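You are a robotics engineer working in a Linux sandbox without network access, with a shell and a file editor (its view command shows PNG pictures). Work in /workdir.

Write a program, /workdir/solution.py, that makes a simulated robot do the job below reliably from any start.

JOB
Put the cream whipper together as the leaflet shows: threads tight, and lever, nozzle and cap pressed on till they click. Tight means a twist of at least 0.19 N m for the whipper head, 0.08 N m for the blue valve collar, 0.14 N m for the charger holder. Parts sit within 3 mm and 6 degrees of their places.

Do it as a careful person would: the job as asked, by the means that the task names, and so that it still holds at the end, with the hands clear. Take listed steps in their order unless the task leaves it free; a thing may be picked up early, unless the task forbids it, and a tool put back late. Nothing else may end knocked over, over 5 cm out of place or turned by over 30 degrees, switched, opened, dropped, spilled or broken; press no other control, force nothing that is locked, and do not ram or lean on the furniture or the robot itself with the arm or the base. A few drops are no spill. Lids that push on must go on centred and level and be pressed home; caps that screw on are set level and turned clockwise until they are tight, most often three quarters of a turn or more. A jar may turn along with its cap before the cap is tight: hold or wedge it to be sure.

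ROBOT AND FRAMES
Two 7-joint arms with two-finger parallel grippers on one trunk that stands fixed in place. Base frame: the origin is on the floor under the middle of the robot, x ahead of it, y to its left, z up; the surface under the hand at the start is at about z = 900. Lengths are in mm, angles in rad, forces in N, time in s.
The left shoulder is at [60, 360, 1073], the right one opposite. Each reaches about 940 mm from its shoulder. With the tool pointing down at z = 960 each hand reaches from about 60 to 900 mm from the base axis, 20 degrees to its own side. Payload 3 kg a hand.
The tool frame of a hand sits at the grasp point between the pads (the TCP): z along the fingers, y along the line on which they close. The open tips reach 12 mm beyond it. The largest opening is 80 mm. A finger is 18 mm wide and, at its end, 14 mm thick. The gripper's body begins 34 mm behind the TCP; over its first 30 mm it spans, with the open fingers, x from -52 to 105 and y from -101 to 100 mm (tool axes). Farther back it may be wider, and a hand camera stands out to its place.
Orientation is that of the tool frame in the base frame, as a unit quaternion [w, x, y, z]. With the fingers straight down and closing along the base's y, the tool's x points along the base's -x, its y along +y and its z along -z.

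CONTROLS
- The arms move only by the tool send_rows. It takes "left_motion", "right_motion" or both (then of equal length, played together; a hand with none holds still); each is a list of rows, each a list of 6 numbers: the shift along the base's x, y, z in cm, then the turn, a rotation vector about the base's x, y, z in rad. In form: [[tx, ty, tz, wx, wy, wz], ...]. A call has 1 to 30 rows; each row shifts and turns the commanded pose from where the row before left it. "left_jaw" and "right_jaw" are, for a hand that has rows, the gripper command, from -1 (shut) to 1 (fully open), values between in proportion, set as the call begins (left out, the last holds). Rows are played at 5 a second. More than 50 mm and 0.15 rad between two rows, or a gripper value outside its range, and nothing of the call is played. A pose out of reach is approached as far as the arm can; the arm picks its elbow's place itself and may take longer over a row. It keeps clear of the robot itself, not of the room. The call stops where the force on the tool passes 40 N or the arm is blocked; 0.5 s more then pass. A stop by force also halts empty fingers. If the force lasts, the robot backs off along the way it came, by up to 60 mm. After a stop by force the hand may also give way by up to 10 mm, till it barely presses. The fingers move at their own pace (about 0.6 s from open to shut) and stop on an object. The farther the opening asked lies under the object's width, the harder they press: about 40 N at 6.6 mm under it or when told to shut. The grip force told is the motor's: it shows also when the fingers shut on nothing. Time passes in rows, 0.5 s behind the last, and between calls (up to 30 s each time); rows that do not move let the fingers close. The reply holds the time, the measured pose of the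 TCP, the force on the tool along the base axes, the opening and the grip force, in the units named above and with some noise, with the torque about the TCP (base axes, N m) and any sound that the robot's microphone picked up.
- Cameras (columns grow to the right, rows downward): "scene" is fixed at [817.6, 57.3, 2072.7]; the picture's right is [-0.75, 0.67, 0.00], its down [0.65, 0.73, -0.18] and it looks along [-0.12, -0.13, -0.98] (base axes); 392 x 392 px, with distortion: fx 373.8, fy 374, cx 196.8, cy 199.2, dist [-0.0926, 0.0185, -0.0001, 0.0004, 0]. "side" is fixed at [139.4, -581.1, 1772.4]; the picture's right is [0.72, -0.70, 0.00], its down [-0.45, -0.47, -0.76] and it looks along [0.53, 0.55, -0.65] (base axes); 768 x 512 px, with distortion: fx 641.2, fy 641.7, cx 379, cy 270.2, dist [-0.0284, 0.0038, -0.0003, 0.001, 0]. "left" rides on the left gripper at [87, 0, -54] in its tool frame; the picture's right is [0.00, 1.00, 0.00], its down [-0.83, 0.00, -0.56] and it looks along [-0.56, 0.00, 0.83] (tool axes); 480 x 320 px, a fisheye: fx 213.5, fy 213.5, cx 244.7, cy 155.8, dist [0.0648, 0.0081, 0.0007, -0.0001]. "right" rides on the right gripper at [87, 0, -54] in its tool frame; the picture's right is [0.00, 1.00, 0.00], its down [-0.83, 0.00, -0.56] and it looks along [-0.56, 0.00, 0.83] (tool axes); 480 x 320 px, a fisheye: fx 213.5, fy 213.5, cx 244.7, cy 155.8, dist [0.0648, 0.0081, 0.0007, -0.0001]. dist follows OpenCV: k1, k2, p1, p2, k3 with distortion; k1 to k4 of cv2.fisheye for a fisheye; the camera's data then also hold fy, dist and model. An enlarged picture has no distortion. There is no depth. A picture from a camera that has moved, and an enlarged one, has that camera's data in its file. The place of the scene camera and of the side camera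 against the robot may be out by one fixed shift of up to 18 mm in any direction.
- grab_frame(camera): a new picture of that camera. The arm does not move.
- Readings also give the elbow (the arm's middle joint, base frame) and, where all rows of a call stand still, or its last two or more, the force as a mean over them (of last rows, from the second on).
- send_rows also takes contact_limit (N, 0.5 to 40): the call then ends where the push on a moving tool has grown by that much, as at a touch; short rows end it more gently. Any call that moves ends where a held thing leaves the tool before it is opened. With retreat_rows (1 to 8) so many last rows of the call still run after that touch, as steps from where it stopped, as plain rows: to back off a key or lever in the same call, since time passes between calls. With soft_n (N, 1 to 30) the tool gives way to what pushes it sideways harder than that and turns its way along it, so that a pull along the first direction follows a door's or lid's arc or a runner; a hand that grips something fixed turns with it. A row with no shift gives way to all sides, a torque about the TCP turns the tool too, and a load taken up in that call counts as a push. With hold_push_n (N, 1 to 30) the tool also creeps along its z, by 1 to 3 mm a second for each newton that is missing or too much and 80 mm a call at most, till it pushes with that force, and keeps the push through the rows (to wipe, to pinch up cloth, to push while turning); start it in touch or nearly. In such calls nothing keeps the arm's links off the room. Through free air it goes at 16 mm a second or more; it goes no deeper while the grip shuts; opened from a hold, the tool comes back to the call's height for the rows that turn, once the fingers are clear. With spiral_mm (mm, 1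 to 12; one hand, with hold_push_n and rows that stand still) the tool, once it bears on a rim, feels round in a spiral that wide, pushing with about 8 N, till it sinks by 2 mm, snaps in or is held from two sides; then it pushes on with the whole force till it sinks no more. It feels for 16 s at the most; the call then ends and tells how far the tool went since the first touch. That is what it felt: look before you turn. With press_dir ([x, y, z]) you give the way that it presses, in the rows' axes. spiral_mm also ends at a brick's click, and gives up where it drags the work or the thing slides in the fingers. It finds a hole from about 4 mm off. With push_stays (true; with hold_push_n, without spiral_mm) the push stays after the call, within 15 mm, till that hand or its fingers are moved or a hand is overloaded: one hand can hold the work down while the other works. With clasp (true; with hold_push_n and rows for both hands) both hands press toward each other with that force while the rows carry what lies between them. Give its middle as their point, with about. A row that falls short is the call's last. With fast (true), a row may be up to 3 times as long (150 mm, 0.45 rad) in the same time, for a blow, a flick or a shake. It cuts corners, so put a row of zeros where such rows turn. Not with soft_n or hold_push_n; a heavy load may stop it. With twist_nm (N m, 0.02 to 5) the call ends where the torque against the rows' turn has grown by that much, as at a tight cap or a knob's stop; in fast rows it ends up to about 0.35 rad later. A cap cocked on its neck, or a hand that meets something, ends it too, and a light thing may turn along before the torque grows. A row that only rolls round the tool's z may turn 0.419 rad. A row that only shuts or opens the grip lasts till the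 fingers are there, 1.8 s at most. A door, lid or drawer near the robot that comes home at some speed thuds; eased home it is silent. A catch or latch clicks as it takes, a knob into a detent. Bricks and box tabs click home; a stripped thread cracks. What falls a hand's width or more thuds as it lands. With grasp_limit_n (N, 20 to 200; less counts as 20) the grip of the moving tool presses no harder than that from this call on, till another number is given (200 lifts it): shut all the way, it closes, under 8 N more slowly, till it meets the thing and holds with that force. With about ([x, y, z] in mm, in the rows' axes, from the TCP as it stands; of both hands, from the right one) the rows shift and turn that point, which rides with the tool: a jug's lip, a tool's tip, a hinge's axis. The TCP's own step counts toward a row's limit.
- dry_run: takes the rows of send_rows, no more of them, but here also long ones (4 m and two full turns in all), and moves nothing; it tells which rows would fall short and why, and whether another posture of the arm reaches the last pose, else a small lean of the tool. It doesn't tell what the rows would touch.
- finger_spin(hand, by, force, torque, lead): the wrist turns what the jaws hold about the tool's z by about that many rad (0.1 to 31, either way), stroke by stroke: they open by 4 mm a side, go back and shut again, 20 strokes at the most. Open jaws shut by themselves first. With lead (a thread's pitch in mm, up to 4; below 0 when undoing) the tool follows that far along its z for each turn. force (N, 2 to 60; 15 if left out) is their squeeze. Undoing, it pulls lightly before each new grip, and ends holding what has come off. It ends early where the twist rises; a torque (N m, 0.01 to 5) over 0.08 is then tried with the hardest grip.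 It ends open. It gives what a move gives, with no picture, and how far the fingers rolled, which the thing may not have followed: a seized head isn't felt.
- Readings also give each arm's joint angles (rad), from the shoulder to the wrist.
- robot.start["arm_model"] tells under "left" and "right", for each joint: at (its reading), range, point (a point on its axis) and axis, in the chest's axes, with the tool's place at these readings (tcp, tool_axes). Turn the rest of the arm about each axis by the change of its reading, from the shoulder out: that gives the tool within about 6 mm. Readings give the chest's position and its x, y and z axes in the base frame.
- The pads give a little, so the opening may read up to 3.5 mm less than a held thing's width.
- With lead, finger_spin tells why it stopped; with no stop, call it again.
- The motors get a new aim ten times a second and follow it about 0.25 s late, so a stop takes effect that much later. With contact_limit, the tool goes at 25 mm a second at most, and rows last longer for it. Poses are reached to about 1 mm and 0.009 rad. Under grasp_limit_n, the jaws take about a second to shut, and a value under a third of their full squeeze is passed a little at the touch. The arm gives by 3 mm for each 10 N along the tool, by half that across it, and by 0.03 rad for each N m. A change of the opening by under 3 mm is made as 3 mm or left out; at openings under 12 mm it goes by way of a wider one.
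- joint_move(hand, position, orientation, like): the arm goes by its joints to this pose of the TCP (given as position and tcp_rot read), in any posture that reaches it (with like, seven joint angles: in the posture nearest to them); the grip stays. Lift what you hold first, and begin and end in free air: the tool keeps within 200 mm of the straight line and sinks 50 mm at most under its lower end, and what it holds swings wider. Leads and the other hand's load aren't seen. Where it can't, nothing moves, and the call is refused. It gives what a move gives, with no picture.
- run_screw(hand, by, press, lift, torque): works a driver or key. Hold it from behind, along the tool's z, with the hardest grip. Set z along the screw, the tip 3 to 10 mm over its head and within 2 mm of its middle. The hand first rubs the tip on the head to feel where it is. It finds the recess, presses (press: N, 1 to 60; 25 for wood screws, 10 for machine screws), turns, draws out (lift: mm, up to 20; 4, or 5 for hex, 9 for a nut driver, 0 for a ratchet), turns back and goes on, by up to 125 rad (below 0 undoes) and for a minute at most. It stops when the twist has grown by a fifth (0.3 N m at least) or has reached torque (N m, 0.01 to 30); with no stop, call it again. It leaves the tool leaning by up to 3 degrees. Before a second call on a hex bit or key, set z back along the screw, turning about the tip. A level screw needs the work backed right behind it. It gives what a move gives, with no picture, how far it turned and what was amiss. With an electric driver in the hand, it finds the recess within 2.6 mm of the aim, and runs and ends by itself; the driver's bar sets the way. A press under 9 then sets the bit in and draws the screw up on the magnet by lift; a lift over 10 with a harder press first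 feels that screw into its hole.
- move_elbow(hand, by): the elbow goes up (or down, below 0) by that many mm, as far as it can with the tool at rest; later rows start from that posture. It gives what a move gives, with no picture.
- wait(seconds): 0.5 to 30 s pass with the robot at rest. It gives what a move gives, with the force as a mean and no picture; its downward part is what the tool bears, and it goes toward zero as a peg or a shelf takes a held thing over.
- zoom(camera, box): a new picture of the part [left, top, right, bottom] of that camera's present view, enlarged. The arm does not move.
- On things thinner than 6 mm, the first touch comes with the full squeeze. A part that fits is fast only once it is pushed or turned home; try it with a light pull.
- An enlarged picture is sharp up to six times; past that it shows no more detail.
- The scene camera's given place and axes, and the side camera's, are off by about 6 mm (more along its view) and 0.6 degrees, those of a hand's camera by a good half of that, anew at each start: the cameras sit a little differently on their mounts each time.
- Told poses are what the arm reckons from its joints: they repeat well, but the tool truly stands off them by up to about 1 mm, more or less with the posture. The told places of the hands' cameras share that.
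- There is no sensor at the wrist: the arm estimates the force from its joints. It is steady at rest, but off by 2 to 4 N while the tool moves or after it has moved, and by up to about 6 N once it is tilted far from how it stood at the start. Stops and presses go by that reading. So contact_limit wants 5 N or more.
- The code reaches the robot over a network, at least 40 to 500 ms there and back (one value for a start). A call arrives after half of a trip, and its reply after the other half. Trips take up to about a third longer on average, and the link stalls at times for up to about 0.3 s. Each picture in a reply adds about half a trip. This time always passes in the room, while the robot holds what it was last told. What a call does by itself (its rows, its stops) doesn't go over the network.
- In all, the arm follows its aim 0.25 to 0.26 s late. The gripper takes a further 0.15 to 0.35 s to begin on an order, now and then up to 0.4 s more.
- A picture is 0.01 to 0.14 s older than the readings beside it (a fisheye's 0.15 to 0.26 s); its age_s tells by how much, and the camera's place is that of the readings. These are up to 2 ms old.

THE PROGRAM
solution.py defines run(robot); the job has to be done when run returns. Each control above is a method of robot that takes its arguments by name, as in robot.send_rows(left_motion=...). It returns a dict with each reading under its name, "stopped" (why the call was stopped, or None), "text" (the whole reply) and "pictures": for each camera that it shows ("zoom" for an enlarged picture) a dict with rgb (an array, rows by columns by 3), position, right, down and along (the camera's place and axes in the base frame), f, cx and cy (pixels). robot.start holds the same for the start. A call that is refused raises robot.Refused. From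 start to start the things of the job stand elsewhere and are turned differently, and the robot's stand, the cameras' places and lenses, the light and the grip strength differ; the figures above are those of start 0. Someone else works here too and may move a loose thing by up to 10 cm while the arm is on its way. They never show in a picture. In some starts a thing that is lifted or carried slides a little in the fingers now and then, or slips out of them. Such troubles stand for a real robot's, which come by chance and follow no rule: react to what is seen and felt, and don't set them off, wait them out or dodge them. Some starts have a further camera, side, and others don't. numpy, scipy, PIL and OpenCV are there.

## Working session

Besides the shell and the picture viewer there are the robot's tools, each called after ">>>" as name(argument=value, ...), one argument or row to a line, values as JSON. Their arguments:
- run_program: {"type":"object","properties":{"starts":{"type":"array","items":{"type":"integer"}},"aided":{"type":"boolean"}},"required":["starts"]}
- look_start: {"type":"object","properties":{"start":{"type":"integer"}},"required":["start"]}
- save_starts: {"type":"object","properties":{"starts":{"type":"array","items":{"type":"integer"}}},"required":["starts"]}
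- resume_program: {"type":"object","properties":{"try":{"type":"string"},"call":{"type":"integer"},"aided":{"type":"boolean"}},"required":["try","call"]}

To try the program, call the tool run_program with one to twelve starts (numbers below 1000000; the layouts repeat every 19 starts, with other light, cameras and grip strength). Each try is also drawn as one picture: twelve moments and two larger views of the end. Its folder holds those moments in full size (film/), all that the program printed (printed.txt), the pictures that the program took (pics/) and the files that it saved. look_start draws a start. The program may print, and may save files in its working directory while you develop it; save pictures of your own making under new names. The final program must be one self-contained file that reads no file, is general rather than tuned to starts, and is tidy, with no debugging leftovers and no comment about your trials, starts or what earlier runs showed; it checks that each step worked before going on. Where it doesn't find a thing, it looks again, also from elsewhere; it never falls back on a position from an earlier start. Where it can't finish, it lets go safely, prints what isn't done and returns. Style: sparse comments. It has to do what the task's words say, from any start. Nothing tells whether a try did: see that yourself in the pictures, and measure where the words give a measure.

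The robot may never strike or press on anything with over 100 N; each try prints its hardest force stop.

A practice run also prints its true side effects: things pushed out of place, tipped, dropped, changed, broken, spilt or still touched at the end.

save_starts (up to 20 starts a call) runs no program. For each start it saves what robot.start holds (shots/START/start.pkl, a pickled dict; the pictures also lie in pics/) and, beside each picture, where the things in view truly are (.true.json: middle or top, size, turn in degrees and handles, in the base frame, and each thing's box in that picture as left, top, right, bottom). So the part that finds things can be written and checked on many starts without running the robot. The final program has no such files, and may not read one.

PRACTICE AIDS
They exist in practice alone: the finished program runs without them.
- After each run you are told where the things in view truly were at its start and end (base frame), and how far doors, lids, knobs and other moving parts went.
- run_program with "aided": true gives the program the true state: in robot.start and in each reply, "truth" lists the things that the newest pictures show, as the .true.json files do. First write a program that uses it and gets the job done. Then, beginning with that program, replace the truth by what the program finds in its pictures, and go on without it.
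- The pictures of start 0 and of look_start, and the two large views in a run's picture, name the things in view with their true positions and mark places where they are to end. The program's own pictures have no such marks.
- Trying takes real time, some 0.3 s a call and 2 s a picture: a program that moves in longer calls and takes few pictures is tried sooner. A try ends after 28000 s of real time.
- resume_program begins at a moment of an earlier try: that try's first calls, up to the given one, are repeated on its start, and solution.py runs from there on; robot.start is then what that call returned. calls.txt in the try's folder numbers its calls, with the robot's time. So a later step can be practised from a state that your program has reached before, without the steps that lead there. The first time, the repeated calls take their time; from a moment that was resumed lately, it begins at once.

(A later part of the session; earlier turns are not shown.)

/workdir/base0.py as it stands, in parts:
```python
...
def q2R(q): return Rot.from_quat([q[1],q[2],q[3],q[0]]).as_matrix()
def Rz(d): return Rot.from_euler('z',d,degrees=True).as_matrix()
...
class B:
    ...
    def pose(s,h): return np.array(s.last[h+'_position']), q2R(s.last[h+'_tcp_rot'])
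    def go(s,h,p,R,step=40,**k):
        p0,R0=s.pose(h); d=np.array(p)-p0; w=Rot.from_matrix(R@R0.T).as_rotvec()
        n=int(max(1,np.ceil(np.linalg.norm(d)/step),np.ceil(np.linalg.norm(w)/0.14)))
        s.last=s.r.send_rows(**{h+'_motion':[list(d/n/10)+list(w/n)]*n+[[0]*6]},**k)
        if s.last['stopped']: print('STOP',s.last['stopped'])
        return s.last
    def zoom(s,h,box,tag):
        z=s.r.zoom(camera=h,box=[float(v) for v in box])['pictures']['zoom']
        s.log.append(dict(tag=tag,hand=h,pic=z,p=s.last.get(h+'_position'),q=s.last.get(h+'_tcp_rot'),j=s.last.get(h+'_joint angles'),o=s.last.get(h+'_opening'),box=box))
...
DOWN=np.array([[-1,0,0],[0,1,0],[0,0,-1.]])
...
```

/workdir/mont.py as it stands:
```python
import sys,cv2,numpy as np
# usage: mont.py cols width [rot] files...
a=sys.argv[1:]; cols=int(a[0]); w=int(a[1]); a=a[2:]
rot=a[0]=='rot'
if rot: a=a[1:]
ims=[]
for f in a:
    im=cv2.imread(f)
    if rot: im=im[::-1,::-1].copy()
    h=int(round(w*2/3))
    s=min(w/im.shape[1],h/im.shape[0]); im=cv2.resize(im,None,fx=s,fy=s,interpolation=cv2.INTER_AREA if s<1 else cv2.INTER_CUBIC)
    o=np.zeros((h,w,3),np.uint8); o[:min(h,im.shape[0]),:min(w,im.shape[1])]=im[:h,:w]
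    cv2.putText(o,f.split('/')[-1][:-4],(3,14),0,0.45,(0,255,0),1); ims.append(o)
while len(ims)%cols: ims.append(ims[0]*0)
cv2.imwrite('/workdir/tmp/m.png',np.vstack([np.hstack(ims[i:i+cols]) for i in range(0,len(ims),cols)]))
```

View /workdir/tmp/m.png

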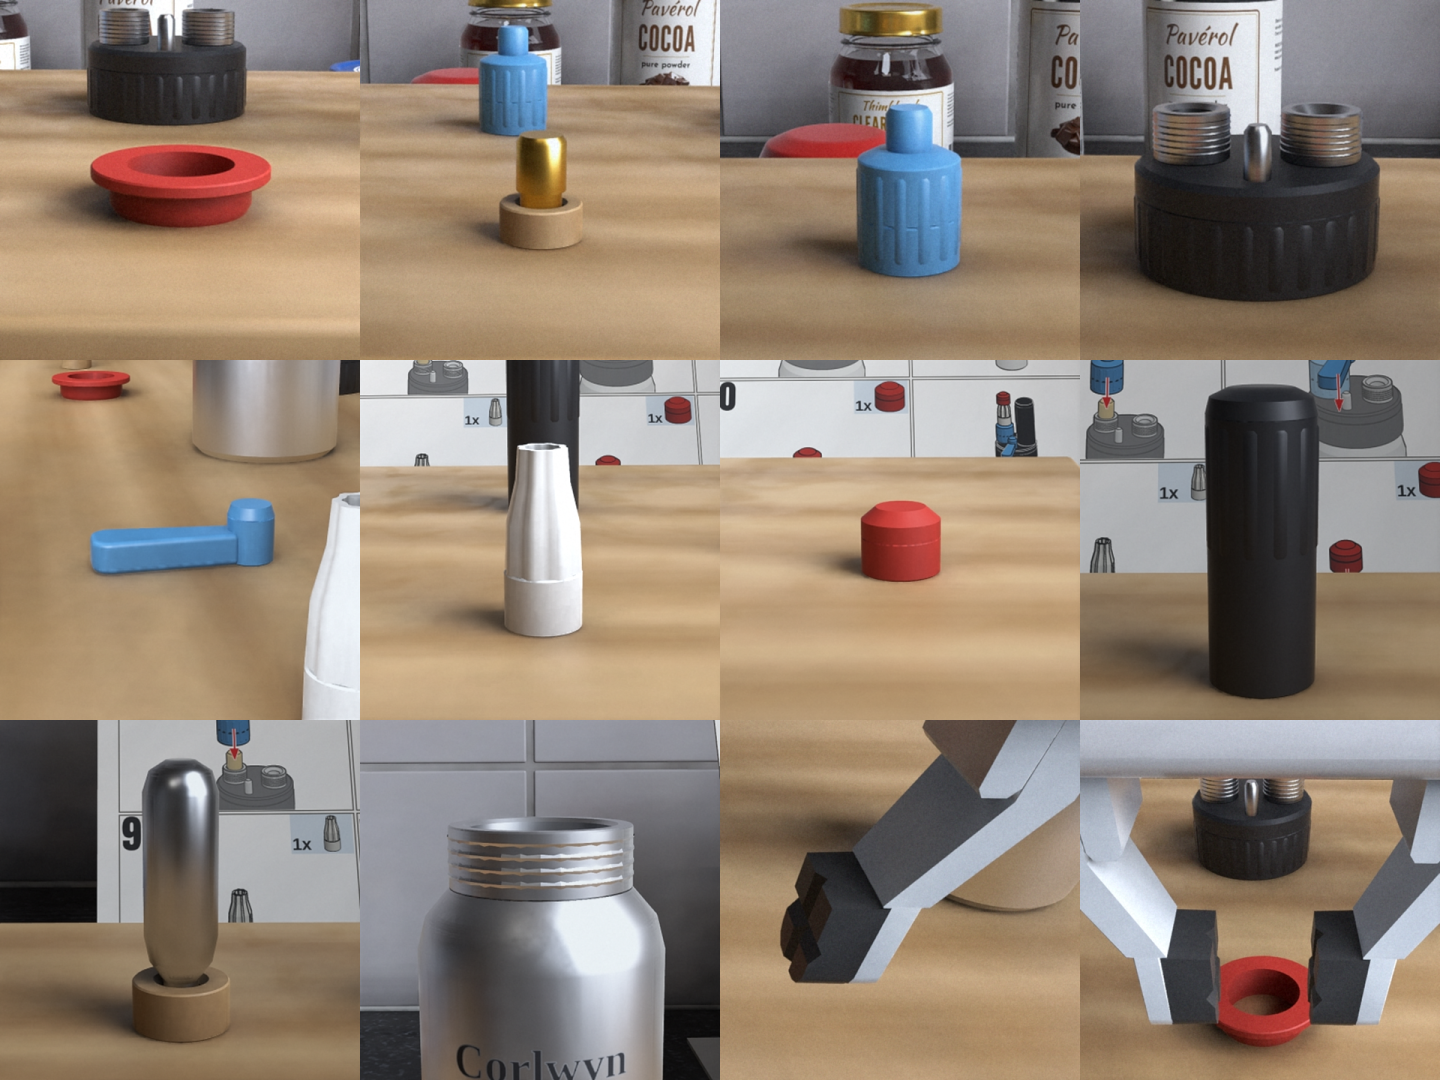

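```bash
cd /workdir
cat > shapefit.py <<'EOF'
from base0 import *
import cv2
from scipy.optimize import least_squares
from scipy.ndimage import map_coordinates, gaussian_filter
L=pickle.load(open('runs/004_start0/log.pkl','rb'))
A=np.linspace(0,2*np.pi,48,endpoint=False)
def lathe(prof,x=0,y=0): return np.vstack([np.c_[x+r*np.cos(A),y+r*np.sin(A),np.full(48,z)] for r,z in prof])
P0={
'red gasket':[15.5,16.2,8,21.5,11],
'brass valve':[10,9,6,12.5,24,4.5,25.5],
'blue valve collar':[12.4,26,10,28,5,36.5,4,38],
'whipper head':[28.8,22,26,25,9,15,7,37,9.5,15,7,3,18,34,2,36],
'blue lever':[6,12,5,16,4,7,9,40,44,4],
'white nozzle':[9.4,12,9,24,5.8,44],
'red nozzle cap':[9.5,13,6,16],
'charger holder':[13,13.2,66,12,69,7,72],
'cream charger':[11,12,7,14,9,20,59,7.5,63,3,65.5],
'whipper bottle':[30,108,28,114,22,120,21.7,138],
}
def shape(n,p):
    if n=='red gasket': return [lathe([(p[0],0),(p[1],p[2])]),lathe([(p[3],p[2]),(p[3],p[4])])]
    if n=='brass valve': return [lathe([(p[0],0),(p[0],p[1])]),lathe([(p[2],p[3]),(p[2],p[4]),(p[5],p[6])])]
    if n=='blue valve collar': return [lathe([(p[0],0),(p[0],p[1]),(p[2],p[3])]),lathe([(p[4],p[3]),(p[4],p[5]),(p[6],p[7])])]
    if n=='whipper head': return [lathe([(p[0],0),(p[0],p[1]),(p[2],p[3])]),lathe([(p[4],p[3]),(p[4],p[7])],p[6],p[5]),lathe([(p[8],p[3]),(p[8],p[7])],p[10],-p[9]),lathe([(p[11],p[3]),(p[11],p[13]),(p[14],p[15])],-p[12],0)]
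    if n=='blue lever': return [lathe([(p[0],0),(p[0],p[1]),(p[2],p[3])]),np.array([[x,s*y,z] for x,y in((-4,p[4]),(-p[7],p[5]),(-p[8],p[9])) for s in(-1,1) for z in (0,p[6])])]
    if n=='white nozzle': return [lathe([(p[0],0),(p[0],p[1]),(p[2],p[3]),(p[4],p[5])])]
    if n=='red nozzle cap': return [lathe([(p[0],0),(p[0],p[1]),(p[2],p[3])])]
    if n=='charger holder': return [lathe([(p[0],0),(p[1],p[2]),(p[3],p[4]),(p[5],p[6])])]
    if n=='cream charger': return [lathe([(p[0],0),(p[0],p[1])]),lathe([(p[2],p[3]),(p[4],p[5]),(p[4],p[6]),(p[7],p[8]),(p[9],p[10])])]
    if n=='whipper bottle': return [lathe([(p[0],0),(p[0],p[1]),(p[2],p[3]),(p[4],p[5])]),lathe([(p[6],p[5]),(p[6],p[7])])]
TRUE={'red gasket':(600,190),'brass valve':(600,310),'blue valve collar':(730,320),'whipper head':(730,195),'blue lever':(620,-100),'white nozzle':(615,-200),'red nozzle cap':(675,-280),'charger holder':(745,-200),'cream charger':(745,-110),'whipper bottle':(660,40)}
def cam(e,c,d):
    p=e['pic']; R=np.c_[p['right'],p['down'],p['along']]
    return R@Rot.from_rotvec(c[3:]/100).as_matrix(), p['position']+R@c[:3]+d
def proj(e,Rt,P):
    q=(P-Rt[1])@Rt[0]; p=e['pic']; return q[:,:2]/q[:,2:]*p['f']+[p['cx'],p['cy']]
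names=list(P0); off={}; x=[0.]*12
for n in names: off[n]=len(x); x+=P0[n]
V=[e for e in L if e['tag']!='finger']
for e in V:
    if e['tag']=='cal': e['n']='red gasket' if e['hand']=='left' else 'blue lever'
    else: e['n']=e['tag']
    e['img']=gaussian_filter(e['pic']['rgb'].astype(np.float32),(0.8,0.8,0)); e['o']=len(x); x+=[0,0,0]
x=np.array(x,float); x0=x.copy()
def pieces(n,x): return [q+[*TRUE[n],964] for q in shape(n,x[off[n]:off[n]+len(P0[n])])]
def camx(e,x): return cam(e,x[:6] if e['hand']=='left' else x[6:12],x[e['o']:e['o']+3])
def assoc(e,x,reach,shift):
    Rt=camx(e,x); pcs=pieces(e['n'],x); uv=[proj(e,Rt,q).astype(np.float32) for q in pcs]
    hs=[cv2.convexHull(u,returnPoints=False)[:,0] for u in uv]; out=[]
    base=np.cumsum([0]+[len(q) for q in pcs])
    for k,(u,h) in enumerate(zip(uv,hs)):
        a=u[h]; b=u[np.roll(h,-1)]; ln=np.linalg.norm(b-a,axis=1); s=np.r_[0,np.cumsum(ln)]
        t=np.arange(0,s[-1]-0.01,4.); i=np.searchsorted(s,t,'right')-1; fr=(t-s[i])/ln[i]
        pt=a[i]+(b[i]-a[i])*fr[:,None]; d=(b-a)[i]/ln[i,None]; n=np.c_[d[:,1],-d[:,0]]
        ok=np.ones(len(t),bool)
        for m in range(len(uv)):
            if m==k or (m==0 and e['n'] in('whipper head','brass valve','cream charger')): continue
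            ok&=np.array([cv2.pointPolygonTest(uv[m][hs[m]],(float(p[0]),float(p[1])),True)<-2 for p in pt])
        out.append(np.c_[base[k]+h[i],base[k]+np.roll(h,-1)[i],fr,pt,n][ok])
    o=np.vstack(out); pt=o[:,3:5]; n=o[:,5:7]
    def grad(q,n):
        f=lambda q: np.stack([map_coordinates(e['img'][...,c],[q[...,1],q[...,0]],order=1,mode='nearest') for c in range(3)],-1)
        g=f(q+0.7*n)-f(q-0.7*n); m=g.mean(-1,keepdims=True); return np.linalg.norm((g-m)*2+m,axis=-1)
    if shift:
        S=np.array([(a,b) for a in range(-shift,shift+1) for b in range(-shift,shift+1)])
        sc=np.minimum(grad(pt[None]+S[:,None],n[None]),25).mean(1); pt=pt+S[sc.argmax()]
    ts=np.arange(-reach,reach+.01,0.25); g=grad(pt[:,None]+ts[None,:,None]*n[:,None],n[:,None])
    k=g.argmax(1); ok=(k>0)&(k<len(ts)-1)&(g.max(1)>8)
    o[:,3:5]=pt+ts[k][:,None]*n
    return o[ok]
def res_view(e,x):
    P=np.vstack(pieces(e['n'],x)); o=e['as']; Q=P[o[:,0].astype(int)]*(1-o[:,2:3])+P[o[:,1].astype(int)]*o[:,2:3]
    return ((proj(e,camx(e,x),Q)-o[:,3:5])*o[:,5:7]).sum(1)
if __name__=='__main__':
    sig=np.ones(len(x))*1.0; sig[:12]=[5,5,5,1,1,1]*2; sig[V[0]['o']:]=0.1
    for it,(reach,shift) in enumerate([(5,30),(5,8),(4,5),(3,0),(2.5,0),(2.5,0)]):
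        for e in V: e['as']=assoc(e,x,reach,shift)
        for k in range(4):
            H=np.diag(1/sig**2); g=(x-x0)/sig**2
            for e in V:
                idx=list(range(0,6) if e['hand']=='left' else range(6,12))+list(range(off[e['n']],off[e['n']]+len(P0[e['n']])))+list(range(e['o'],e['o']+3))
                r=res_view(e,x); J=[]
                for i in idx:
                    y=x.copy(); y[i]+=1e-3; J.append((res_view(e,y)-r)/1e-3)
                J=np.array(J).T; w=0.2/(1+(r/(1.0 if k or it else 30))**2)
                H[np.ix_(idx,idx)]+=J.T@(J*w[:,None]); g[idx]+=J.T@(w*r)
            x-=np.linalg.solve(H,g)
        print(it,np.median(np.abs(np.concatenate([res_view(e,x) for e in V]))),x[:12])
    np.set_printoptions(precision=2)
    for n in names: print(n,x[off[n]:off[n]+len(P0[n])])
    for e in V[::2]:
        R=q2R(e['q']); print(e['n'][-7:],x[e['o']:e['o']+3],e['pic']['position']-e['p']-R@[86.6,0,-53.7],round(np.median(abs(res_view(e,x))),2))
    pickle.dump(x,open('tmp/x.pkl','wb'))
EOF
time python3 shapefit.py
```

```text
0 0.5018108422426364 [ 1.175  2.041 -4.874 -0.331 -0.165 -0.299 -0.573 -2.988 -2.619 -0.652  0.492  0.141]
1 0.47265087760548097 [ 1.232  2.073 -5.16  -0.322 -0.188 -0.375 -0.536 -2.949 -3.175 -0.642  0.476  0.261]
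2 0.4635055939998886 [ 1.273  2.031 -5.238 -0.343 -0.206 -0.323 -0.503 -2.983 -3.125 -0.654  0.462  0.28 ]
3 0.47390961590773983 [ 1.317  2.084 -5.516 -0.319 -0.225 -0.339 -0.523 -3.079 -3.019 -0.695  0.473  0.278]
4 0.4705035031048858 [ 1.369  2.074 -5.619 -0.324 -0.252 -0.351 -0.528 -3.031 -3.164 -0.676  0.475  0.266]
5 0.48416043270824755 [ 1.387  2.051 -5.664 -0.333 -0.26  -0.336 -0.556 -2.992 -3.408 -0.662  0.487  0.254]
red gasket [16.19 16.34  8.26 21.64 11.02]
brass valve [10.14  8.56  6.1  12.1  23.66  4.88 25.83]
blue valve collar [12.58 25.73  9.96 27.61  5.59 36.73  4.51 38.51]
whipper head [29.57 23.33 26.49 26.18  8.94 15.87  7.38 37.82  9.73 15.51  7.38  2.92 17.89 33.43  1.45 36.28]
blue lever [ 6.54 12.14  5.62 15.81  4.58  6.98  8.16 40.15 43.73  3.91]
white nozzle [ 9.57 11.9   8.84 24.35  5.51 43.97]
red nozzle cap [ 9.56 12.57  5.99 15.87]
charger holder [13.16 13.41 65.26 12.18 69.98  7.51 71.93]
cream charger [11.98 11.52  6.4  11.58  8.99 22.02 58.21  7.35 63.44  3.31 64.89]
whipper bottle [ 30.11 107.71  28.25 115.37  23.22 121.2   22.11 137.38]
 gasket [ 0.02 -0.06  0.02] [-0.74  0.36 -0.92] 0.25
 collar [-0.02 -0.13 -0.1 ] [-0.78  0.14 -0.86] 0.77
er head [-0.01 -0.05 -0.01] [-1.05 -0.15 -1.  ] 0.37
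s valve [0.09 0.12 0.09] [-0.63 -0.23 -0.88] 0.25
 gasket [0.18 0.13 0.05] [-1.42 -0.27 -0.61] 0.26
 collar [-0.05  0.03 -0.  ] [-1.38  0.06 -0.52] 0.49
 gasket [ 0.04  0.09 -0.06] [-0.75  0.02 -1.04] 1.52
 gasket [0.03 0.11 0.02] [-0.72 -0.15 -1.02] 0.76
 gasket [ 0.14 -0.02  0.  ] [-0.85 -0.28 -0.86] 1.25
 nozzle [-0.03 -0.26 -0.08] [ 0.86 -0.02  0.08] 0.93
 holder [0.05 0.01 0.13] [ 0.7   0.06 -0.08] 0.26
charger [-0.13  0.21 -0.12] [ 0.9  -0.11  0.43] 0.26
zle cap [ 0.08 -0.13  0.08] [0.7  0.42 0.28] 0.25
e lever [-0.04  0.11 -0.05] [0.45 0.13 0.35] 1.21
 nozzle [0.05 0.04 0.01] [ 0.7  -0.14  0.2 ] 0.51
 holder [-0.   -0.04 -0.01] [-0.18  0.4   0.97] 1.4
e lever [-0.07  0.01 -0.01] [ 0.77 -0.23  0.35] 0.25
e lever [-0.02 -0.04 -0.01] [ 0.68 -0.2  -0.04] 0.26
e lever [-0.03  0.03  0.02] [ 0.48 -0.02  0.38] 0.49
e lever [-0.02 -0.07 -0.23] [0.58 0.14 0.2 ] 0.56
 bottle [-0.02  0.17  0.  ] [ 0.58 -0.11  0.72] 0.63
 bottle [-0.02 -0.22  0.03] [0.55 0.2  0.34] 0.45
real	0m11.816s
user	0m11.432s
sys	0m0.535s
```

```bash
cd /workdir
cat > kin.py <<'EOF'
from base0 import *
class Kin:
    def __init__(s,start,h):
        m=start['arm_model'][h]; s.at=np.array(m['at']); s.rng=np.array(m['range']); o=np.array(start['chest position'])
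        s.pt=np.array(m['point'])+o; s.ax=np.array(m['axis']); s.tcp=np.array(m['tcp'])+o; s.R=np.array(m['tool_axes']).T
    def fk(s,q):
        R=np.eye(3); t=np.zeros(3); P=[];A=[]
        for i in range(7):
            P.append(R@s.pt[i]+t); A.append(R@s.ax[i])
            Q=Rot.from_rotvec(s.ax[i]*(q[i]-s.at[i])).as_matrix(); t=t+R@(s.pt[i]-Q@s.pt[i]); R=R@Q
        return R@s.tcp+t,R@s.R,np.array(P),np.array(A)
    def ik(s,p,R,q):
        q=np.array(q,float)
        for it in range(120):
            p0,R0,P,A=s.fk(q); e=np.r_[(p-p0)/300,Rot.from_matrix(R@R0.T).as_rotvec()]
            J=np.vstack([np.cross(A,p0-P).T/300,A.T]); Ji=J.T@np.linalg.inv(J@J.T+1e-3*np.eye(6))
            u=(q-s.rng.mean(1))/(np.ptp(s.rng,axis=1)/2)
            d=Ji@e-(0.3 if it<100 else 0)*(np.eye(7)-Ji@J)@(u**5); q=np.clip(q+d*min(1,0.3/abs(d).max()),s.rng[:,0],s.rng[:,1])
        return q,np.linalg.norm(e)
SIDE=np.array([[0,0,1],[0,-1,0],[1,0,0.]])
if __name__=='__main__':
    st=pickle.load(open('shots/0/start.pkl','rb')); np.set_printoptions(precision=2)
    for h in('right','left'):
        k=Kin(st,h)
        for b in((660,40),(660,-160),(710,-160)):
          for psi in (-15,0,15):
            R=Rz(psi if h=='right' else -psi)@SIDE
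            for q5 in(-2,):
                q,e=k.ik(np.array([*b,1012]),R,[0.3,0.5,0.2,1.9,q5,1.0,0.5])
                P=k.fk(q)[2]; print(h,b,psi,q,round(e,3),'elbow',P[3].round(),'wrist',P[4].round())
EOF
python3 kin.py
```

```text
right (660, 40) -15 [ 1.13  0.57 -0.38  1.84 -1.83  1.09 -0.65] 0.0 elbow [ 189. -161. 1298.] wrist [ 446.   42. 1082.]
right (660, 40) 0 [ 1.27  0.54 -0.6   1.93 -2.14  0.87 -0.4 ] 0.0 elbow [ 170. -162. 1308.] wrist [ 453.    6. 1093.]
right (660, 40) 15 [ 1.32  0.54 -0.71  1.97 -2.55  0.77 -0.08] 0.0 elbow [ 165. -164. 1313.] wrist [ 462.  -20. 1100.]
right (660, -160) -15 [ 0.86  0.27 -0.36  2.27 -2.24  1.08 -0.41] 0.0 elbow [ 186. -259. 1357.] wrist [ 451. -140. 1093.]
right (660, -160) 0 [ 0.88  0.23 -0.46  2.32 -2.62  0.98 -0.2 ] 0.0 elbow [ 180. -273. 1364.] wrist [ 453. -177. 1098.]
right (660, -160) 15 [ 1.27  0.31 -0.92  2.35 -2.86  0.94  0.17] 0.159 elbow [ 165. -243. 1359.] wrist [ 455. -200. 1098.]
right (710, -160) -15 [ 1.01  0.43 -0.6   2.1  -2.22  0.93 -0.36] 0.0 elbow [ 201. -221. 1333.] wrist [ 502. -136. 1094.]
right (710, -160) 0 [ 1.06  0.41 -0.7   2.14 -2.62  0.85 -0.08] 0.0 elbow [ 197. -227. 1338.] wrist [ 503. -167. 1100.]
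right (710, -160) 15 [ 1.54  0.9  -1.27  2.16 -2.86  0.82  0.75] 0.131 elbow [ 146.  -99. 1250.] wrist [ 494. -156. 1076.]
left (660, 40) -15 [ 1.04  0.43 -0.37  2.04 -1.99  1.09 -0.54] 0.0 elbow [ 188.  200. 1327.] wrist [ 448.   30. 1087.]
left (660, 40) 0 [ 1.14  0.4  -0.55  2.12 -2.33  0.93 -0.31] 0.0 elbow [ 177.  207. 1337.] wrist [ 453.   67. 1096.]
left (660, 40) 15 [ 1.17  0.38 -0.63  2.16 -2.74  0.87 -0.03] 0.0 elbow [ 175.  215. 1342.] wrist [ 461.   96. 1100.]
left (660, -160) -15 [ 1.18  0.82 -0.36  1.44 -1.61  1.11 -0.86] 0.0 elbow [ 195.  109. 1232.] wrist [ 443. -149. 1070.]
left (660, -160) 0 [ 1.33  0.78 -0.61  1.58 -1.82  0.8  -0.62] 0.0 elbow [ 171.  109. 1250.] wrist [ 453. -109. 1083.]
left (660, -160) 15 [ 1.47  0.84 -0.86  1.61 -2.19  0.55 -0.2 ] 0.0 elbow [ 151.   96. 1243.] wrist [ 465.  -89. 1098.]
left (710, -160) -15 [ 1.12  0.94 -0.41  1.25 -1.56  1.03 -0.92] 0.0 elbow [ 220.  104. 1198.] wrist [ 492. -146. 1065.]
left (710, -160) 0 [ 1.27  0.91 -0.68  1.4  -1.74  0.68 -0.66] 0.0 elbow [ 197.  100. 1215.] wrist [ 503. -106. 1082.]
left (710, -160) 15 [ 1.38  1.   -0.93  1.41 -2.14  0.42 -0.16] 0.0 elbow [ 180.   86. 1204.] wrist [ 514.  -93. 1099.]
```

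```bash
cd /workdir; cat > exp_head.py <<'EOF'
def show(b,h,tag=''):
    r=b.last
    extra=[l for l in r['text'].split('\n') if not any(l.startswith(k) for k in ('clock','left_','right_','chest','left joints','right joints'))]
    R=b.pose(h)[1]
    print(tag,r['clock'],r[h+'_position'],'yaw %.1f'%np.degrees(np.arctan2(-R[0,1],R[1,1])),'F',r[h+'_force'],'T',r[h+'_ft_torque'],'o',r[h+'_opening'],r[h+'_finger_force'],extra)
def tr(robot,*names,cam='side'):
    r=robot.grab_frame(camera=cam)
    for t in r['truth']:
        if any(t['name'].endswith(n) for n in names): print('   TRUE',t['name'],t['centre'],t['yaw'],t['tilt'],t['foot_top_z'])
def rows(b,h,rs,**k):
    b.last=b.r.send_rows(**{h+'_motion':[[float(v) for v in r] for r in rs]},**k); return b.last
def jaw(b,h,w,**k): return rows(b,h,[[0]*6],**{h+'_jaw':w/40-1},**k)
def sidezoom(robot,P,half=64,cam='side'):
    c=robot.start['pictures'][cam]; d=np.array(P)-c['position']; z=d@c['along']
    u=d@c['right']/z*c['f']+c['cx']; v=d@c['down']/z*c['f']+c['cy']
    r=robot.zoom(camera=cam,box=[u-half,v-half*2/3,u+half,v+half*2/3]); return r
def trz(robot,P,*names,half=70):
    r=sidezoom(robot,P,half)
    for t in r['truth']:
        if any(t['name'].endswith(n) for n in names): print('   TRUE',t['name'],t['centre'],t['yaw'],t['tilt'],t['foot_top_z'])
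EOF
mk(){ cat base0.py; sed -n '2,/^SIDE/p' kin.py; cat exp_head.py; }; mk > exp_base.py
cat exp_base.py > solution.py; cat >> solution.py <<'EOF'
def run(robot):
    b=B(robot)
    T={t['name'].split()[-1]:np.array(t['centre']) for t in robot.start['truth']}
    bx,by=T['bottle'][:2]
    k=Kin(robot.start,'right'); p=np.array([bx-90,by,1060]); q,e=k.ik(p,SIDE,[0.3,0.5,0.2,1.9,-2,1.0,0.5])
    b.go('left',[bx-80,by+200,1250],DOWN)
    x,y,z,w=Rot.from_matrix(SIDE).as_quat()
    b.last=robot.joint_move(hand='right',position=[bx-150,by,1150],orientation=[w,x,y,z],like=list(q)); show(b,'right','jm'); print(q,b.last['right_joint angles'])
    b.go('right',[bx-70,by,1025],SIDE); show(b,'right'); print(b.last['right_joint angles'])
    rows(b,'right',[[0,0,-0.2,0,0,0]]*20,contact_limit=6); show(b,'right','floor')
    trz(robot,[bx-100,by,1030],'bottle',half=150)
    z=b.pose('right')[0][2]+6
    b.go('right',[bx-70,by,z],SIDE); b.go('right',[bx-4,by,z],SIDE,step=10,contact_limit=8); show(b,'right','in'); print(b.last['right_joint angles'])
    jaw(b,'right',0); show(b,'right','held')
    trz(robot,[bx,by,1060],'bottle',half=100)
    g=T['gasket']
    b.go('left',[g[0],g[1],1030],DOWN,left_jaw=0.5); show(b,'left')
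    for d in (0.02,0.02,0.02,-0.02,-0.02,-0.02):
        rows(b,'left',[[d,d,0,0,0,0]]); show(b,'left','small')
    b.go('left',[g[0],g[1],979],DOWN,step=10); show(b,'left')
    jaw(b,'left',0,grasp_limit_n=20); show(b,'left','gasket')
    robot.zoom(camera='left',box=[175,170,315,310])
    b.go('left',[g[0],g[1],1150],DOWN); b.go('left',[bx,by,1135],DOWN); show(b,'left','over')
    robot.zoom(camera='left',box=[175,160,315,300]); trz(robot,[bx,by,1100],'bottle','gasket')
    rows(b,'left',[[0,0,-0.2,0,0,0]]*20,contact_limit=6); show(b,'left','down')
    trz(robot,[bx,by,1100],'bottle','gasket')
    jaw(b,'left',56); show(b,'left')
    b.go('left',[bx,by,1160],DOWN,left_jaw=1); trz(robot,[bx,by,1100],'bottle','gasket')
    g=T['head']
    b.go('left',[g[0],g[1],1160],DOWN); b.go('left',[g[0],g[1],1040],DOWN); b.go('left',[g[0],g[1],985],DOWN,step=10); show(b,'left')
    jaw(b,'left',0,grasp_limit_n=200); show(b,'left','head')
    b.go('left',[g[0],g[1],1160],DOWN); b.go('left',[bx,by,1150],DOWN); b.go('left',[bx,by,1140],DOWN); show(b,'left','over')
    robot.zoom(camera='left',box=[165,140,325,300]); trz(robot,[bx,by,1100],'bottle','gasket','head')
    rows(b,'left',[[0,0,-0.2,0,0,0]]*20,contact_limit=6); show(b,'left','down')
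    trz(robot,[bx,by,1100],'bottle','gasket','head')
    print(robot.dry_run(left_motion=[[0,0,0,0,0,-0.2]]*10)['text'])
    for i in range(12):
        rows(b,'left',[[0,0,0,0,0,-0.14]]*(5 if i==0 else 10),twist_nm=0.3,hold_push_n=5); show(b,'left','turn')
        trz(robot,[bx,by,1100],'bottle','head')
        if b.last['stopped']: break
        jaw(b,'left',68); rows(b,'left',[[0,0,0,0,0,0.35]]*4); jaw(b,'left',0); show(b,'left','regrip')
EOF
```

```text
(no output)
```

>>> run_program(
  starts=[1],
  aided=true,
)

```text
start 1: the program ran to its end; ended at 83 s after 52 calls; force stops 0; side effects: whipper bottle is still touched; picture: runs/005_start1/film.png
truly, at the start (base frame, mm): whipper bottle middle [660.0, -60.0, 1033.0], turned -90.0 degrees; red gasket middle [600.0, 90.0, 969.0], turned -90.0 degrees; brass valve middle [600.0, 210.0, 977.0], turned -90.0 degrees; cream charger middle [745.0, -210.0, 997.0], turned -90.0 degrees; whipper head middle [730.0, 95.0, 982.0], turned -90.0 degrees; blue valve collar middle [730.0, 220.0, 983.0], turned -90.0 degrees; blue lever middle [601.0, -200.0, 972.0], turned -90.0 degrees; charger holder middle [745.0, -300.0, 1000.0], turned -90.0 degrees; white nozzle middle [615.0, -300.0, 986.0], turned -90.0 degrees; red nozzle cap middle [675.0, -380.0, 972.0], turned -90.0 degrees; pastry board middle [685.0, -60.0, 938.0], turned -90.0 degrees
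truly, at the end (base frame, mm): whipper bottle middle [659.0, -60.0, 1033.0], turned 39.0 degrees; red gasket middle [600.0, 90.0, 969.0], turned -90.0 degrees; brass valve middle [600.0, 210.0, 977.0], turned -90.0 degrees; cream charger middle [745.0, -210.0, 997.0], turned -90.0 degrees; whipper head middle [731.0, 119.0, 982.0], turned -90.0 degrees; blue valve collar middle [730.0, 220.0, 983.0], turned -90.0 degrees; blue lever middle [601.0, -200.0, 972.0], turned -90.0 degrees; charger holder middle [745.0, -300.0, 1000.0], turned -90.0 degrees; white nozzle middle [615.0, -300.0, 986.0], turned -90.0 degrees; red nozzle cap middle [675.0, -380.0, 972.0], turned -90.0 degrees; pastry board middle [685.0, -60.0, 938.0], turned -90.0 degrees; lid middle [960.0, -50.0, 944.0], turned -82.0 degrees; cream cheese tub middle [960.0, -50.0, 923.0], turned -82.0 degrees; dial middle [890.0, 250.0, 948.0], turned to 0.0 degrees (shut 0.0, open 355.0); kitchen timer middle [890.0, 250.0, 917.0], turned -90.0 degrees; lid middle [1050.0, 120.0, 1020.0], turned -100.0 degrees
truly, parts that move: dial turns from 0 (shut) to 355 (open) degrees: 0 at the start, 0 to 0 on the way, 0 at the end
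he row's line, as far along as the tool got"]
   TRUE whipper bottle [659.0, -61.0, 1033.0] -90.0 1 [964.0, 1103.0]
   TRUE red gasket [600.0, 90.0, 969.0] -90.0 0 [964.0, 975.0]
 36.6 [660.5, -59.6, 1114.5] yaw -0.2 F [0.6, -0.1, -0.4] T [0.06, -0.17, -0.02] o 55.9 0.1 []
   TRUE whipper bottle [659.0, -61.0, 1033.0] -90.0 0 [964.0, 1102.0]
   TRUE red gasket [600.0, 90.0, 969.0] -90.0 0 [964.0, 975.0]
 43.4 [730.4, 95.0, 985.2] yaw 0.1 F [-0.6, -0.5, 0.0] T [0.07, -0.23, 0.08] o 79.9 0.1 []
head 45.1 [730.4, 95.1, 985.2] yaw 0.1 F [-0.6, -0.7, 0.0] T [0.09, -0.24, 0.09] o 57.5 37.2 []
STOP stopped in row 6 (left hand): the held thing left the tool; the commanded pose is now the measured one
over 49.9 [660.2, -59.0, 1140.4] yaw -0.3 F [0.2, 0.3, -0.2] T [0.11, -0.16, -0.02] o 0.0 29.1 []
   TRUE whipper bottle [659.0, -61.0, 1033.0] -90.0 0 [964.0, 1102.0]
   TRUE red gasket [600.0, 90.0, 969.0] -90.0 0 [964.0, 975.0]
   TRUE whipper head [731.0, 119.0, 982.0] -90.0 0 [964.0, 1001.0]
down 54.2 [660.3, -59.2, 1113.0] yaw -0.3 F [-1.4, -0.5, -1.8] T [0.18, -0.32, -0.04] o 0.0 28.7 ["stopped in row 17 (left hand): the force on the tool changed by as much as was asked; the commanded pose now lies on the row's line, as far along as the tool got"]
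   TRUE whipper bottle [659.0, -60.0, 1033.0] -90.0 0 [964.0, 1102.0]
   TRUE red gasket [600.0, 90.0, 969.0] -90.0 0 [964.0, 975.0]
   TRUE whipper head [731.0, 119.0, 982.0] -90.0 0 [964.0, 1001.0]
every row is in reach
turn 56.1 [659.9, -59.5, 1099.5] yaw -40.5 F [-0.8, -0.1, 0.4] T [0.21, -0.16, 0.03] o 0.0 28.6 []
   TRUE whipper bottle [659.0, -60.0, 1033.0] -90.0 0 [964.0, 1102.0]
   TRUE whipper head [731.0, 119.0, 982.0] -90.0 0 [964.0, 1001.0]
regrip 65.2 [660.5, -59.3, 1099.6] yaw 39.7 F [0.8, 0.8, -0.1] T [0.08, 0.07, -0.07] o 0.0 22.5 []
turn 69.4 [660.6, -60.3, 1099.4] yaw -40.4 F [0.8, -5.3, 6.0] T [0.31, -0.19, 0.14] o 0.0 22.9 []
   TRUE whipper bottle [660.0, -60.0, 1033.0] -27.0 1 [964.0, 1103.0]
   TRUE whipper head [731.0, 119.0, 982.0] -90.0 0 [964.0, 1001.0]
regrip 78.9 [659.4, -59.4, 1099.4] yaw 39.7 F [-2.1, -0.2, 6.9] T [0.29, -0.05, -0.22] o 0.0 29.0 []
turn 82.4 [660.4, -60.8, 1099.1] yaw -21.7 F [1.0, -0.6, 0.4] T [0.03, 0.04, 0.16] o 0.0 28.7 ['stopped in row 9 (left hand): the torque grew by the amount asked; the commanded pose is now the measured one']
   TRUE whipper bottle [659.0, -60.0, 1033.0] 39.0 0 [964.0, 1102.0]
   TRUE whipper head [731.0, 119.0, 982.0] -90.0 0 [964.0, 1001.0]
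```

```bash
cd /workdir; cat runs/005_start1/printed.txt | head -40
```

```text
jm 5.3 [509.8, -59.8, 1149.6] yaw -179.7 F [1.8, -1.2, -1.3] T [-0.38, -0.39, 0.09] o 79.9 0.0 []
[ 0.587  0.037  0.121  2.428 -2.312  1.078 -0.484] [0.833, -0.267, -0.045, 2.536, -2.15, 1.007, -0.705]
 6.9 [590.1, -60.4, 1025.1] yaw 179.6 F [0.4, -0.9, -0.7] T [-0.19, -0.22, 0.04] o 79.9 0.0 []
[0.768, 0.154, -0.082, 2.377, -2.344, 1.107, -0.412]
floor 8.9 [590.2, -60.8, 1015.6] yaw 179.7 F [1.1, -0.6, 0.4] T [-0.16, -0.12, 0.03] o 79.9 0.0 ["stopped in row 7 (right hand): the force on the tool changed by as much as was asked; the commanded pose now lies on the row's line, as far along as the tool got"]
   TRUE whipper bottle [660.0, -60.0, 1033.0] -90.0 0 [964.0, 1102.0]
in 13.5 [655.6, -59.8, 1021.5] yaw -179.8 F [0.5, -0.2, -0.8] T [-0.36, -0.31, -0.06] o 79.9 0.0 []
[0.705, 0.286, -0.112, 2.187, -2.421, 1.014, -0.394]
held 15.4 [655.5, -59.1, 1021.9] yaw 179.7 F [0.8, 0.0, 2.2] T [-0.38, -0.29, -0.06] o 59.4 37.2 []
   TRUE whipper bottle [660.0, -60.0, 1033.0] -90.0 0 [964.0, 1102.0]
 17.6 [599.9, 90.4, 1030.1] yaw -0.0 F [-1.0, -1.2, -0.6] T [0.29, -0.23, 0.0] o 59.9 0.0 []
small 18.4 [600.0, 90.2, 1030.1] yaw -0.0 F [-1.0, -1.2, -0.8] T [0.26, -0.22, 0.0] o 59.9 0.1 []
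small 19.2 [600.0, 90.2, 1030.2] yaw -0.0 F [-1.0, -1.3, -0.8] T [0.28, -0.22, 0.0] o 59.9 0.0 []
small 20.0 [600.8, 91.4, 1030.0] yaw -0.0 F [-1.9, -1.6, -0.1] T [0.33, -0.32, 0.04] o 59.9 0.0 []
small 20.8 [600.8, 91.4, 1030.0] yaw -0.0 F [-1.8, -1.6, -0.4] T [0.32, -0.31, 0.04] o 59.9 0.1 []
small 21.6 [599.9, 90.3, 1030.3] yaw -0.0 F [-1.7, -1.5, -0.6] T [0.32, -0.31, 0.03] o 59.9 0.2 []
small 22.4 [599.9, 90.4, 1030.3] yaw -0.0 F [-1.7, -1.4, -0.7] T [0.31, -0.31, 0.03] o 59.9 0.1 []
 24.4 [602.5, 91.0, 995.8] yaw -0.5 F [-5.8, 8.5, 29.9] T [-1.91, -0.06, -0.45] o 59.1 0.1 []
gasket 27.6 [602.3, 90.5, 995.7] yaw -0.5 F [-5.4, 8.2, 28.1] T [-1.99, -0.14, -0.48] o 0.0 21.0 []
over 31.2 [660.6, -59.6, 1134.9] yaw -0.2 F [-0.4, -0.5, -0.5] T [0.18, -0.2, 0.06] o 0.0 21.2 []
   TRUE whipper bottle [660.0, -61.0, 1034.0] -90.0 2 [964.0, 1104.0]
   TRUE red gasket [600.0, 90.0, 969.0] -90.0 0 [964.0, 975.0]
down 34.9 [659.8, -59.3, 1114.2] yaw -0.2 F [-0.1, -0.2, -0.1] T [0.12, -0.21, -0.04] o 0.0 21.7 ["stopped in row 14 (left hand): the force on the tool changed by as much as was asked; the commanded pose now lies on the row's line, as far along as the tool got"]
   TRUE whipper bottle [659.0, -61.0, 1033.0] -90.0 1 [964.0, 1103.0]
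   TRUE red gasket [600.0, 90.0, 969.0] -90.0 0 [964.0, 975.0]
 36.6 [660.5, -59.6, 1114.5] yaw -0.2 F [0.6, -0.1, -0.4] T [0.06, -0.17, -0.02] o 55.9 0.1 []
   TRUE whipper bottle [659.0, -61.0, 1033.0] -90.0 0 [964.0, 1102.0]
   TRUE red gasket [600.0, 90.0, 969.0] -90.0 0 [964.0, 975.0]
 43.4 [730.4, 95.0, 985.2] yaw 0.1 F [-0.6, -0.5, 0.0] T [0.07, -0.23, 0.08] o 79.9 0.1 []
head 45.1 [730.4, 95.1, 985.2] yaw 0.1 F [-0.6, -0.7, 0.0] T [0.09, -0.24, 0.09] o 57.5 37.2 []
STOP stopped in row 6 (left hand): the held thing left the tool; the commanded pose is now the measured one
over 49.9 [660.2, -59.0, 1140.4] yaw -0.3 F [0.2, 0.3, -0.2] T [0.11, -0.16, -0.02] o 0.0 29.1 []
   TRUE whipper bottle [659.0, -61.0, 1033.0] -90.0 0 [964.0, 1102.0]
   TRUE red gasket [600.0, 90.0, 969.0] -90.0 0 [964.0, 975.0]
   TRUE whipper head [731.0, 119.0, 982.0] -90.0 0 [964.0, 1001.0]
down 54.2 [660.3, -59.2, 1113.0] yaw -0.3 F [-1.4, -0.5, -1.8] T [0.18, -0.32, -0.04] o 0.0 28.7 ["stopped in row 17 (left hand): the force on the tool changed by as much as was asked; the commanded pose now lies on the row's line, as far along as the tool got"]
   TRUE whipper bottle [659.0, -60.0, 1033.0] -90.0 0 [964.0, 1102.0]
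   TRUE red gasket [600.0, 90.0, 969.0] -90.0 0 [964.0, 975.0]
   TRUE whipper head [731.0, 119.0, 982.0] -90.0 0 [964.0, 1001.0]
every row is in reach
```

```bash
cd /workdir; ls runs/005_start1/pics/*.png runs/005_start1/film | tr '\n' ' '; python3 mont.py 2 640 $(ls runs/005_start1/pics/*zoom.png | head -3) runs/005_start1/film/04*
```

```text
runs/005_start1/pics/000_left.png runs/005_start1/pics/000_right.png runs/005_start1/pics/000_scene.png runs/005_start1/pics/000_side.png runs/005_start1/pics/006_zoom.png runs/005_start1/pics/011_zoom.png runs/005_start1/pics/023_zoom.png runs/005_start1/pics/027_zoom.png runs/005_start1/pics/028_zoom.png runs/005_start1/pics/030_zoom.png runs/005_start1/pics/034_zoom.png runs/005_start1/pics/044_zoom.png runs/005_start1/pics/045_zoom.png runs/005_start1/pics/048_zoom.png runs/005_start1/pics/051_zoom.png runs/005_start1/pics/058_zoom.png runs/005_start1/pics/065_zoom.png  runs/005_start1/film: 00_0s.png 01_5s.png 02_19s.png 03_24s.png 04_31s.png 05_37s.png 06_49s.png 07_54s.png 08_62s.png 09_69s.png 10_82s.png 11_83s.png 
```

View /workdir/tmp/m.png

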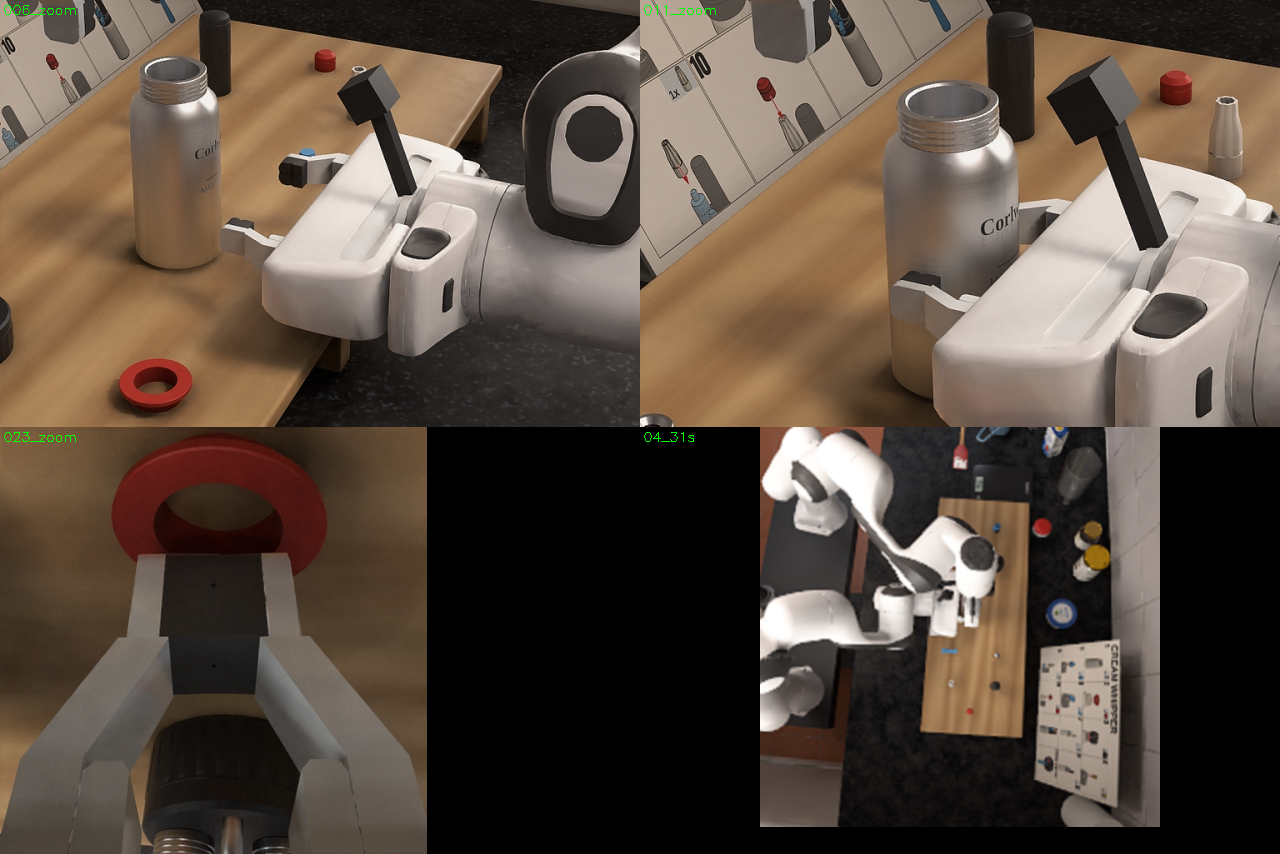

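```bash
cd /workdir
cat exp_base.py > solution.py; cat >> solution.py <<'EOF'
import time
def tt(b,*names):
    out={}
    for t in b.last['truth']:
        n=t['name'].split()[-1]; out[n]=t
        if n in names: print('   TRUE',n,t['centre'],t['yaw'],t['tilt'],t['foot_top_z'])
    return out
def look(b,*names):
    b.r.grab_frame(camera='side'); b.last=b.r.wait(seconds=0.5); return tt(b,*names)
def pick(b,h,g,z,w,R=DOWN,f=200):
    b.go(h,[g[0],g[1],max(z+50,b.pose(h)[0][2]-30)],R,**{h+'_jaw':min(1,(w+16)/40-1)}); b.go(h,[g[0],g[1],z+25],R); b.go(h,[g[0],g[1],z],R,step=10)
    jaw(b,h,0,grasp_limit_n=f); show(b,h,'picked')
    b.go(h,[g[0],g[1],z+20],R,step=10); b.go(h,[g[0],g[1],1190],R)
def run(robot):
    b=B(robot); t0=time.time()
    T={t['name'].split()[-1]:np.array(t['centre']) for t in robot.start['truth']}
    bx,by=T['bottle'][:2]
    pick(b,'left',T['gasket'],979,43,f=20); print(len(b.last['truth'])); tt(b,'gasket')
    b.go('left',[bx,by,1190],DOWN); b.go('left',[bx,by,1125],DOWN); show(b,'left','over')
    robot.zoom(camera='left',box=[175,160,315,300])
    rows(b,'left',[[0,0,-0.2,0,0,0]]*10,contact_limit=6); show(b,'left','down'); tt(b,'bottle','gasket')
    jaw(b,'left',56); tt(b,'bottle','gasket')
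    b.go('left',[bx,by,1190],DOWN,left_jaw=1)
    for tw in (0.08,0.15):
        rows(b,'left',[[0,0,0,0,0,0.35]]*2); show(b,'left','back')
        rows(b,'left',[[0,0,0,0,0,-0.14]]*10,twist_nm=tw); show(b,'left','air %g'%tw)
        b.go('left',[bx,by,1190],DOWN)
    k=Kin(robot.start,'right'); p=np.array([bx-90,by,1060]); q,e=k.ik(p,SIDE,[0.3,0.5,0.2,1.9,-2,1.0,0.5])
    b.go('left',[bx+50,by+200,1200],DOWN)
    x,y,z,w=Rot.from_matrix(SIDE).as_quat()
    b.last=robot.joint_move(hand='right',position=[bx-150,by,1150],orientation=[w,x,y,z],like=list(q))
    b.go('right',[bx-70,by,1020],SIDE); b.go('right',[bx-2,by,1020],SIDE,step=15); show(b,'right','in')
    jaw(b,'right',0); show(b,'right','held'); look(b,'bottle','gasket')
    pick(b,'left',T['head'],985,58)
    b.go('left',[bx,by,1190],Rz(30)@DOWN); b.go('left',[bx,by,1135],Rz(30)@DOWN); show(b,'left','over')
    robot.zoom(camera='left',box=[165,140,325,300]); tt(b,'bottle','head')
    if b.last['left_opening']<50: return
    rows(b,'left',[[0,0,-0.2,0,0,0]]*15,contact_limit=6); show(b,'left','down'); tt(b,'bottle','gasket','head')
    print('real',time.time()-t0)
    for i in range(12):
        rows(b,'left',[[0,0,0,0,0,-0.14]]*8,twist_nm=0.25,hold_push_n=5); show(b,'left','turn'); tt(b,'bottle','head')
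        if b.last['stopped']: break
        jaw(b,'left',68); rows(b,'left',[[0,0,0,0,0,0.28]]*4); jaw(b,'left',0)
    print('real',time.time()-t0)
    for tw in (0.25,0.4,0.6,0.9,1.3):
        jaw(b,'left',68); b.go('left',b.pose('left')[0],Rz(30)@DOWN); show(b,'left','free'); jaw(b,'left',0); show(b,'left','shut'); tt(b,'head')
        rows(b,'left',[[0,0,0,0,0,-0.04]]*20,twist_nm=tw); show(b,'left','tight %g'%tw); tt(b,'bottle','head')
    print('real',time.time()-t0)
EOF
```

```text
(no output)
```

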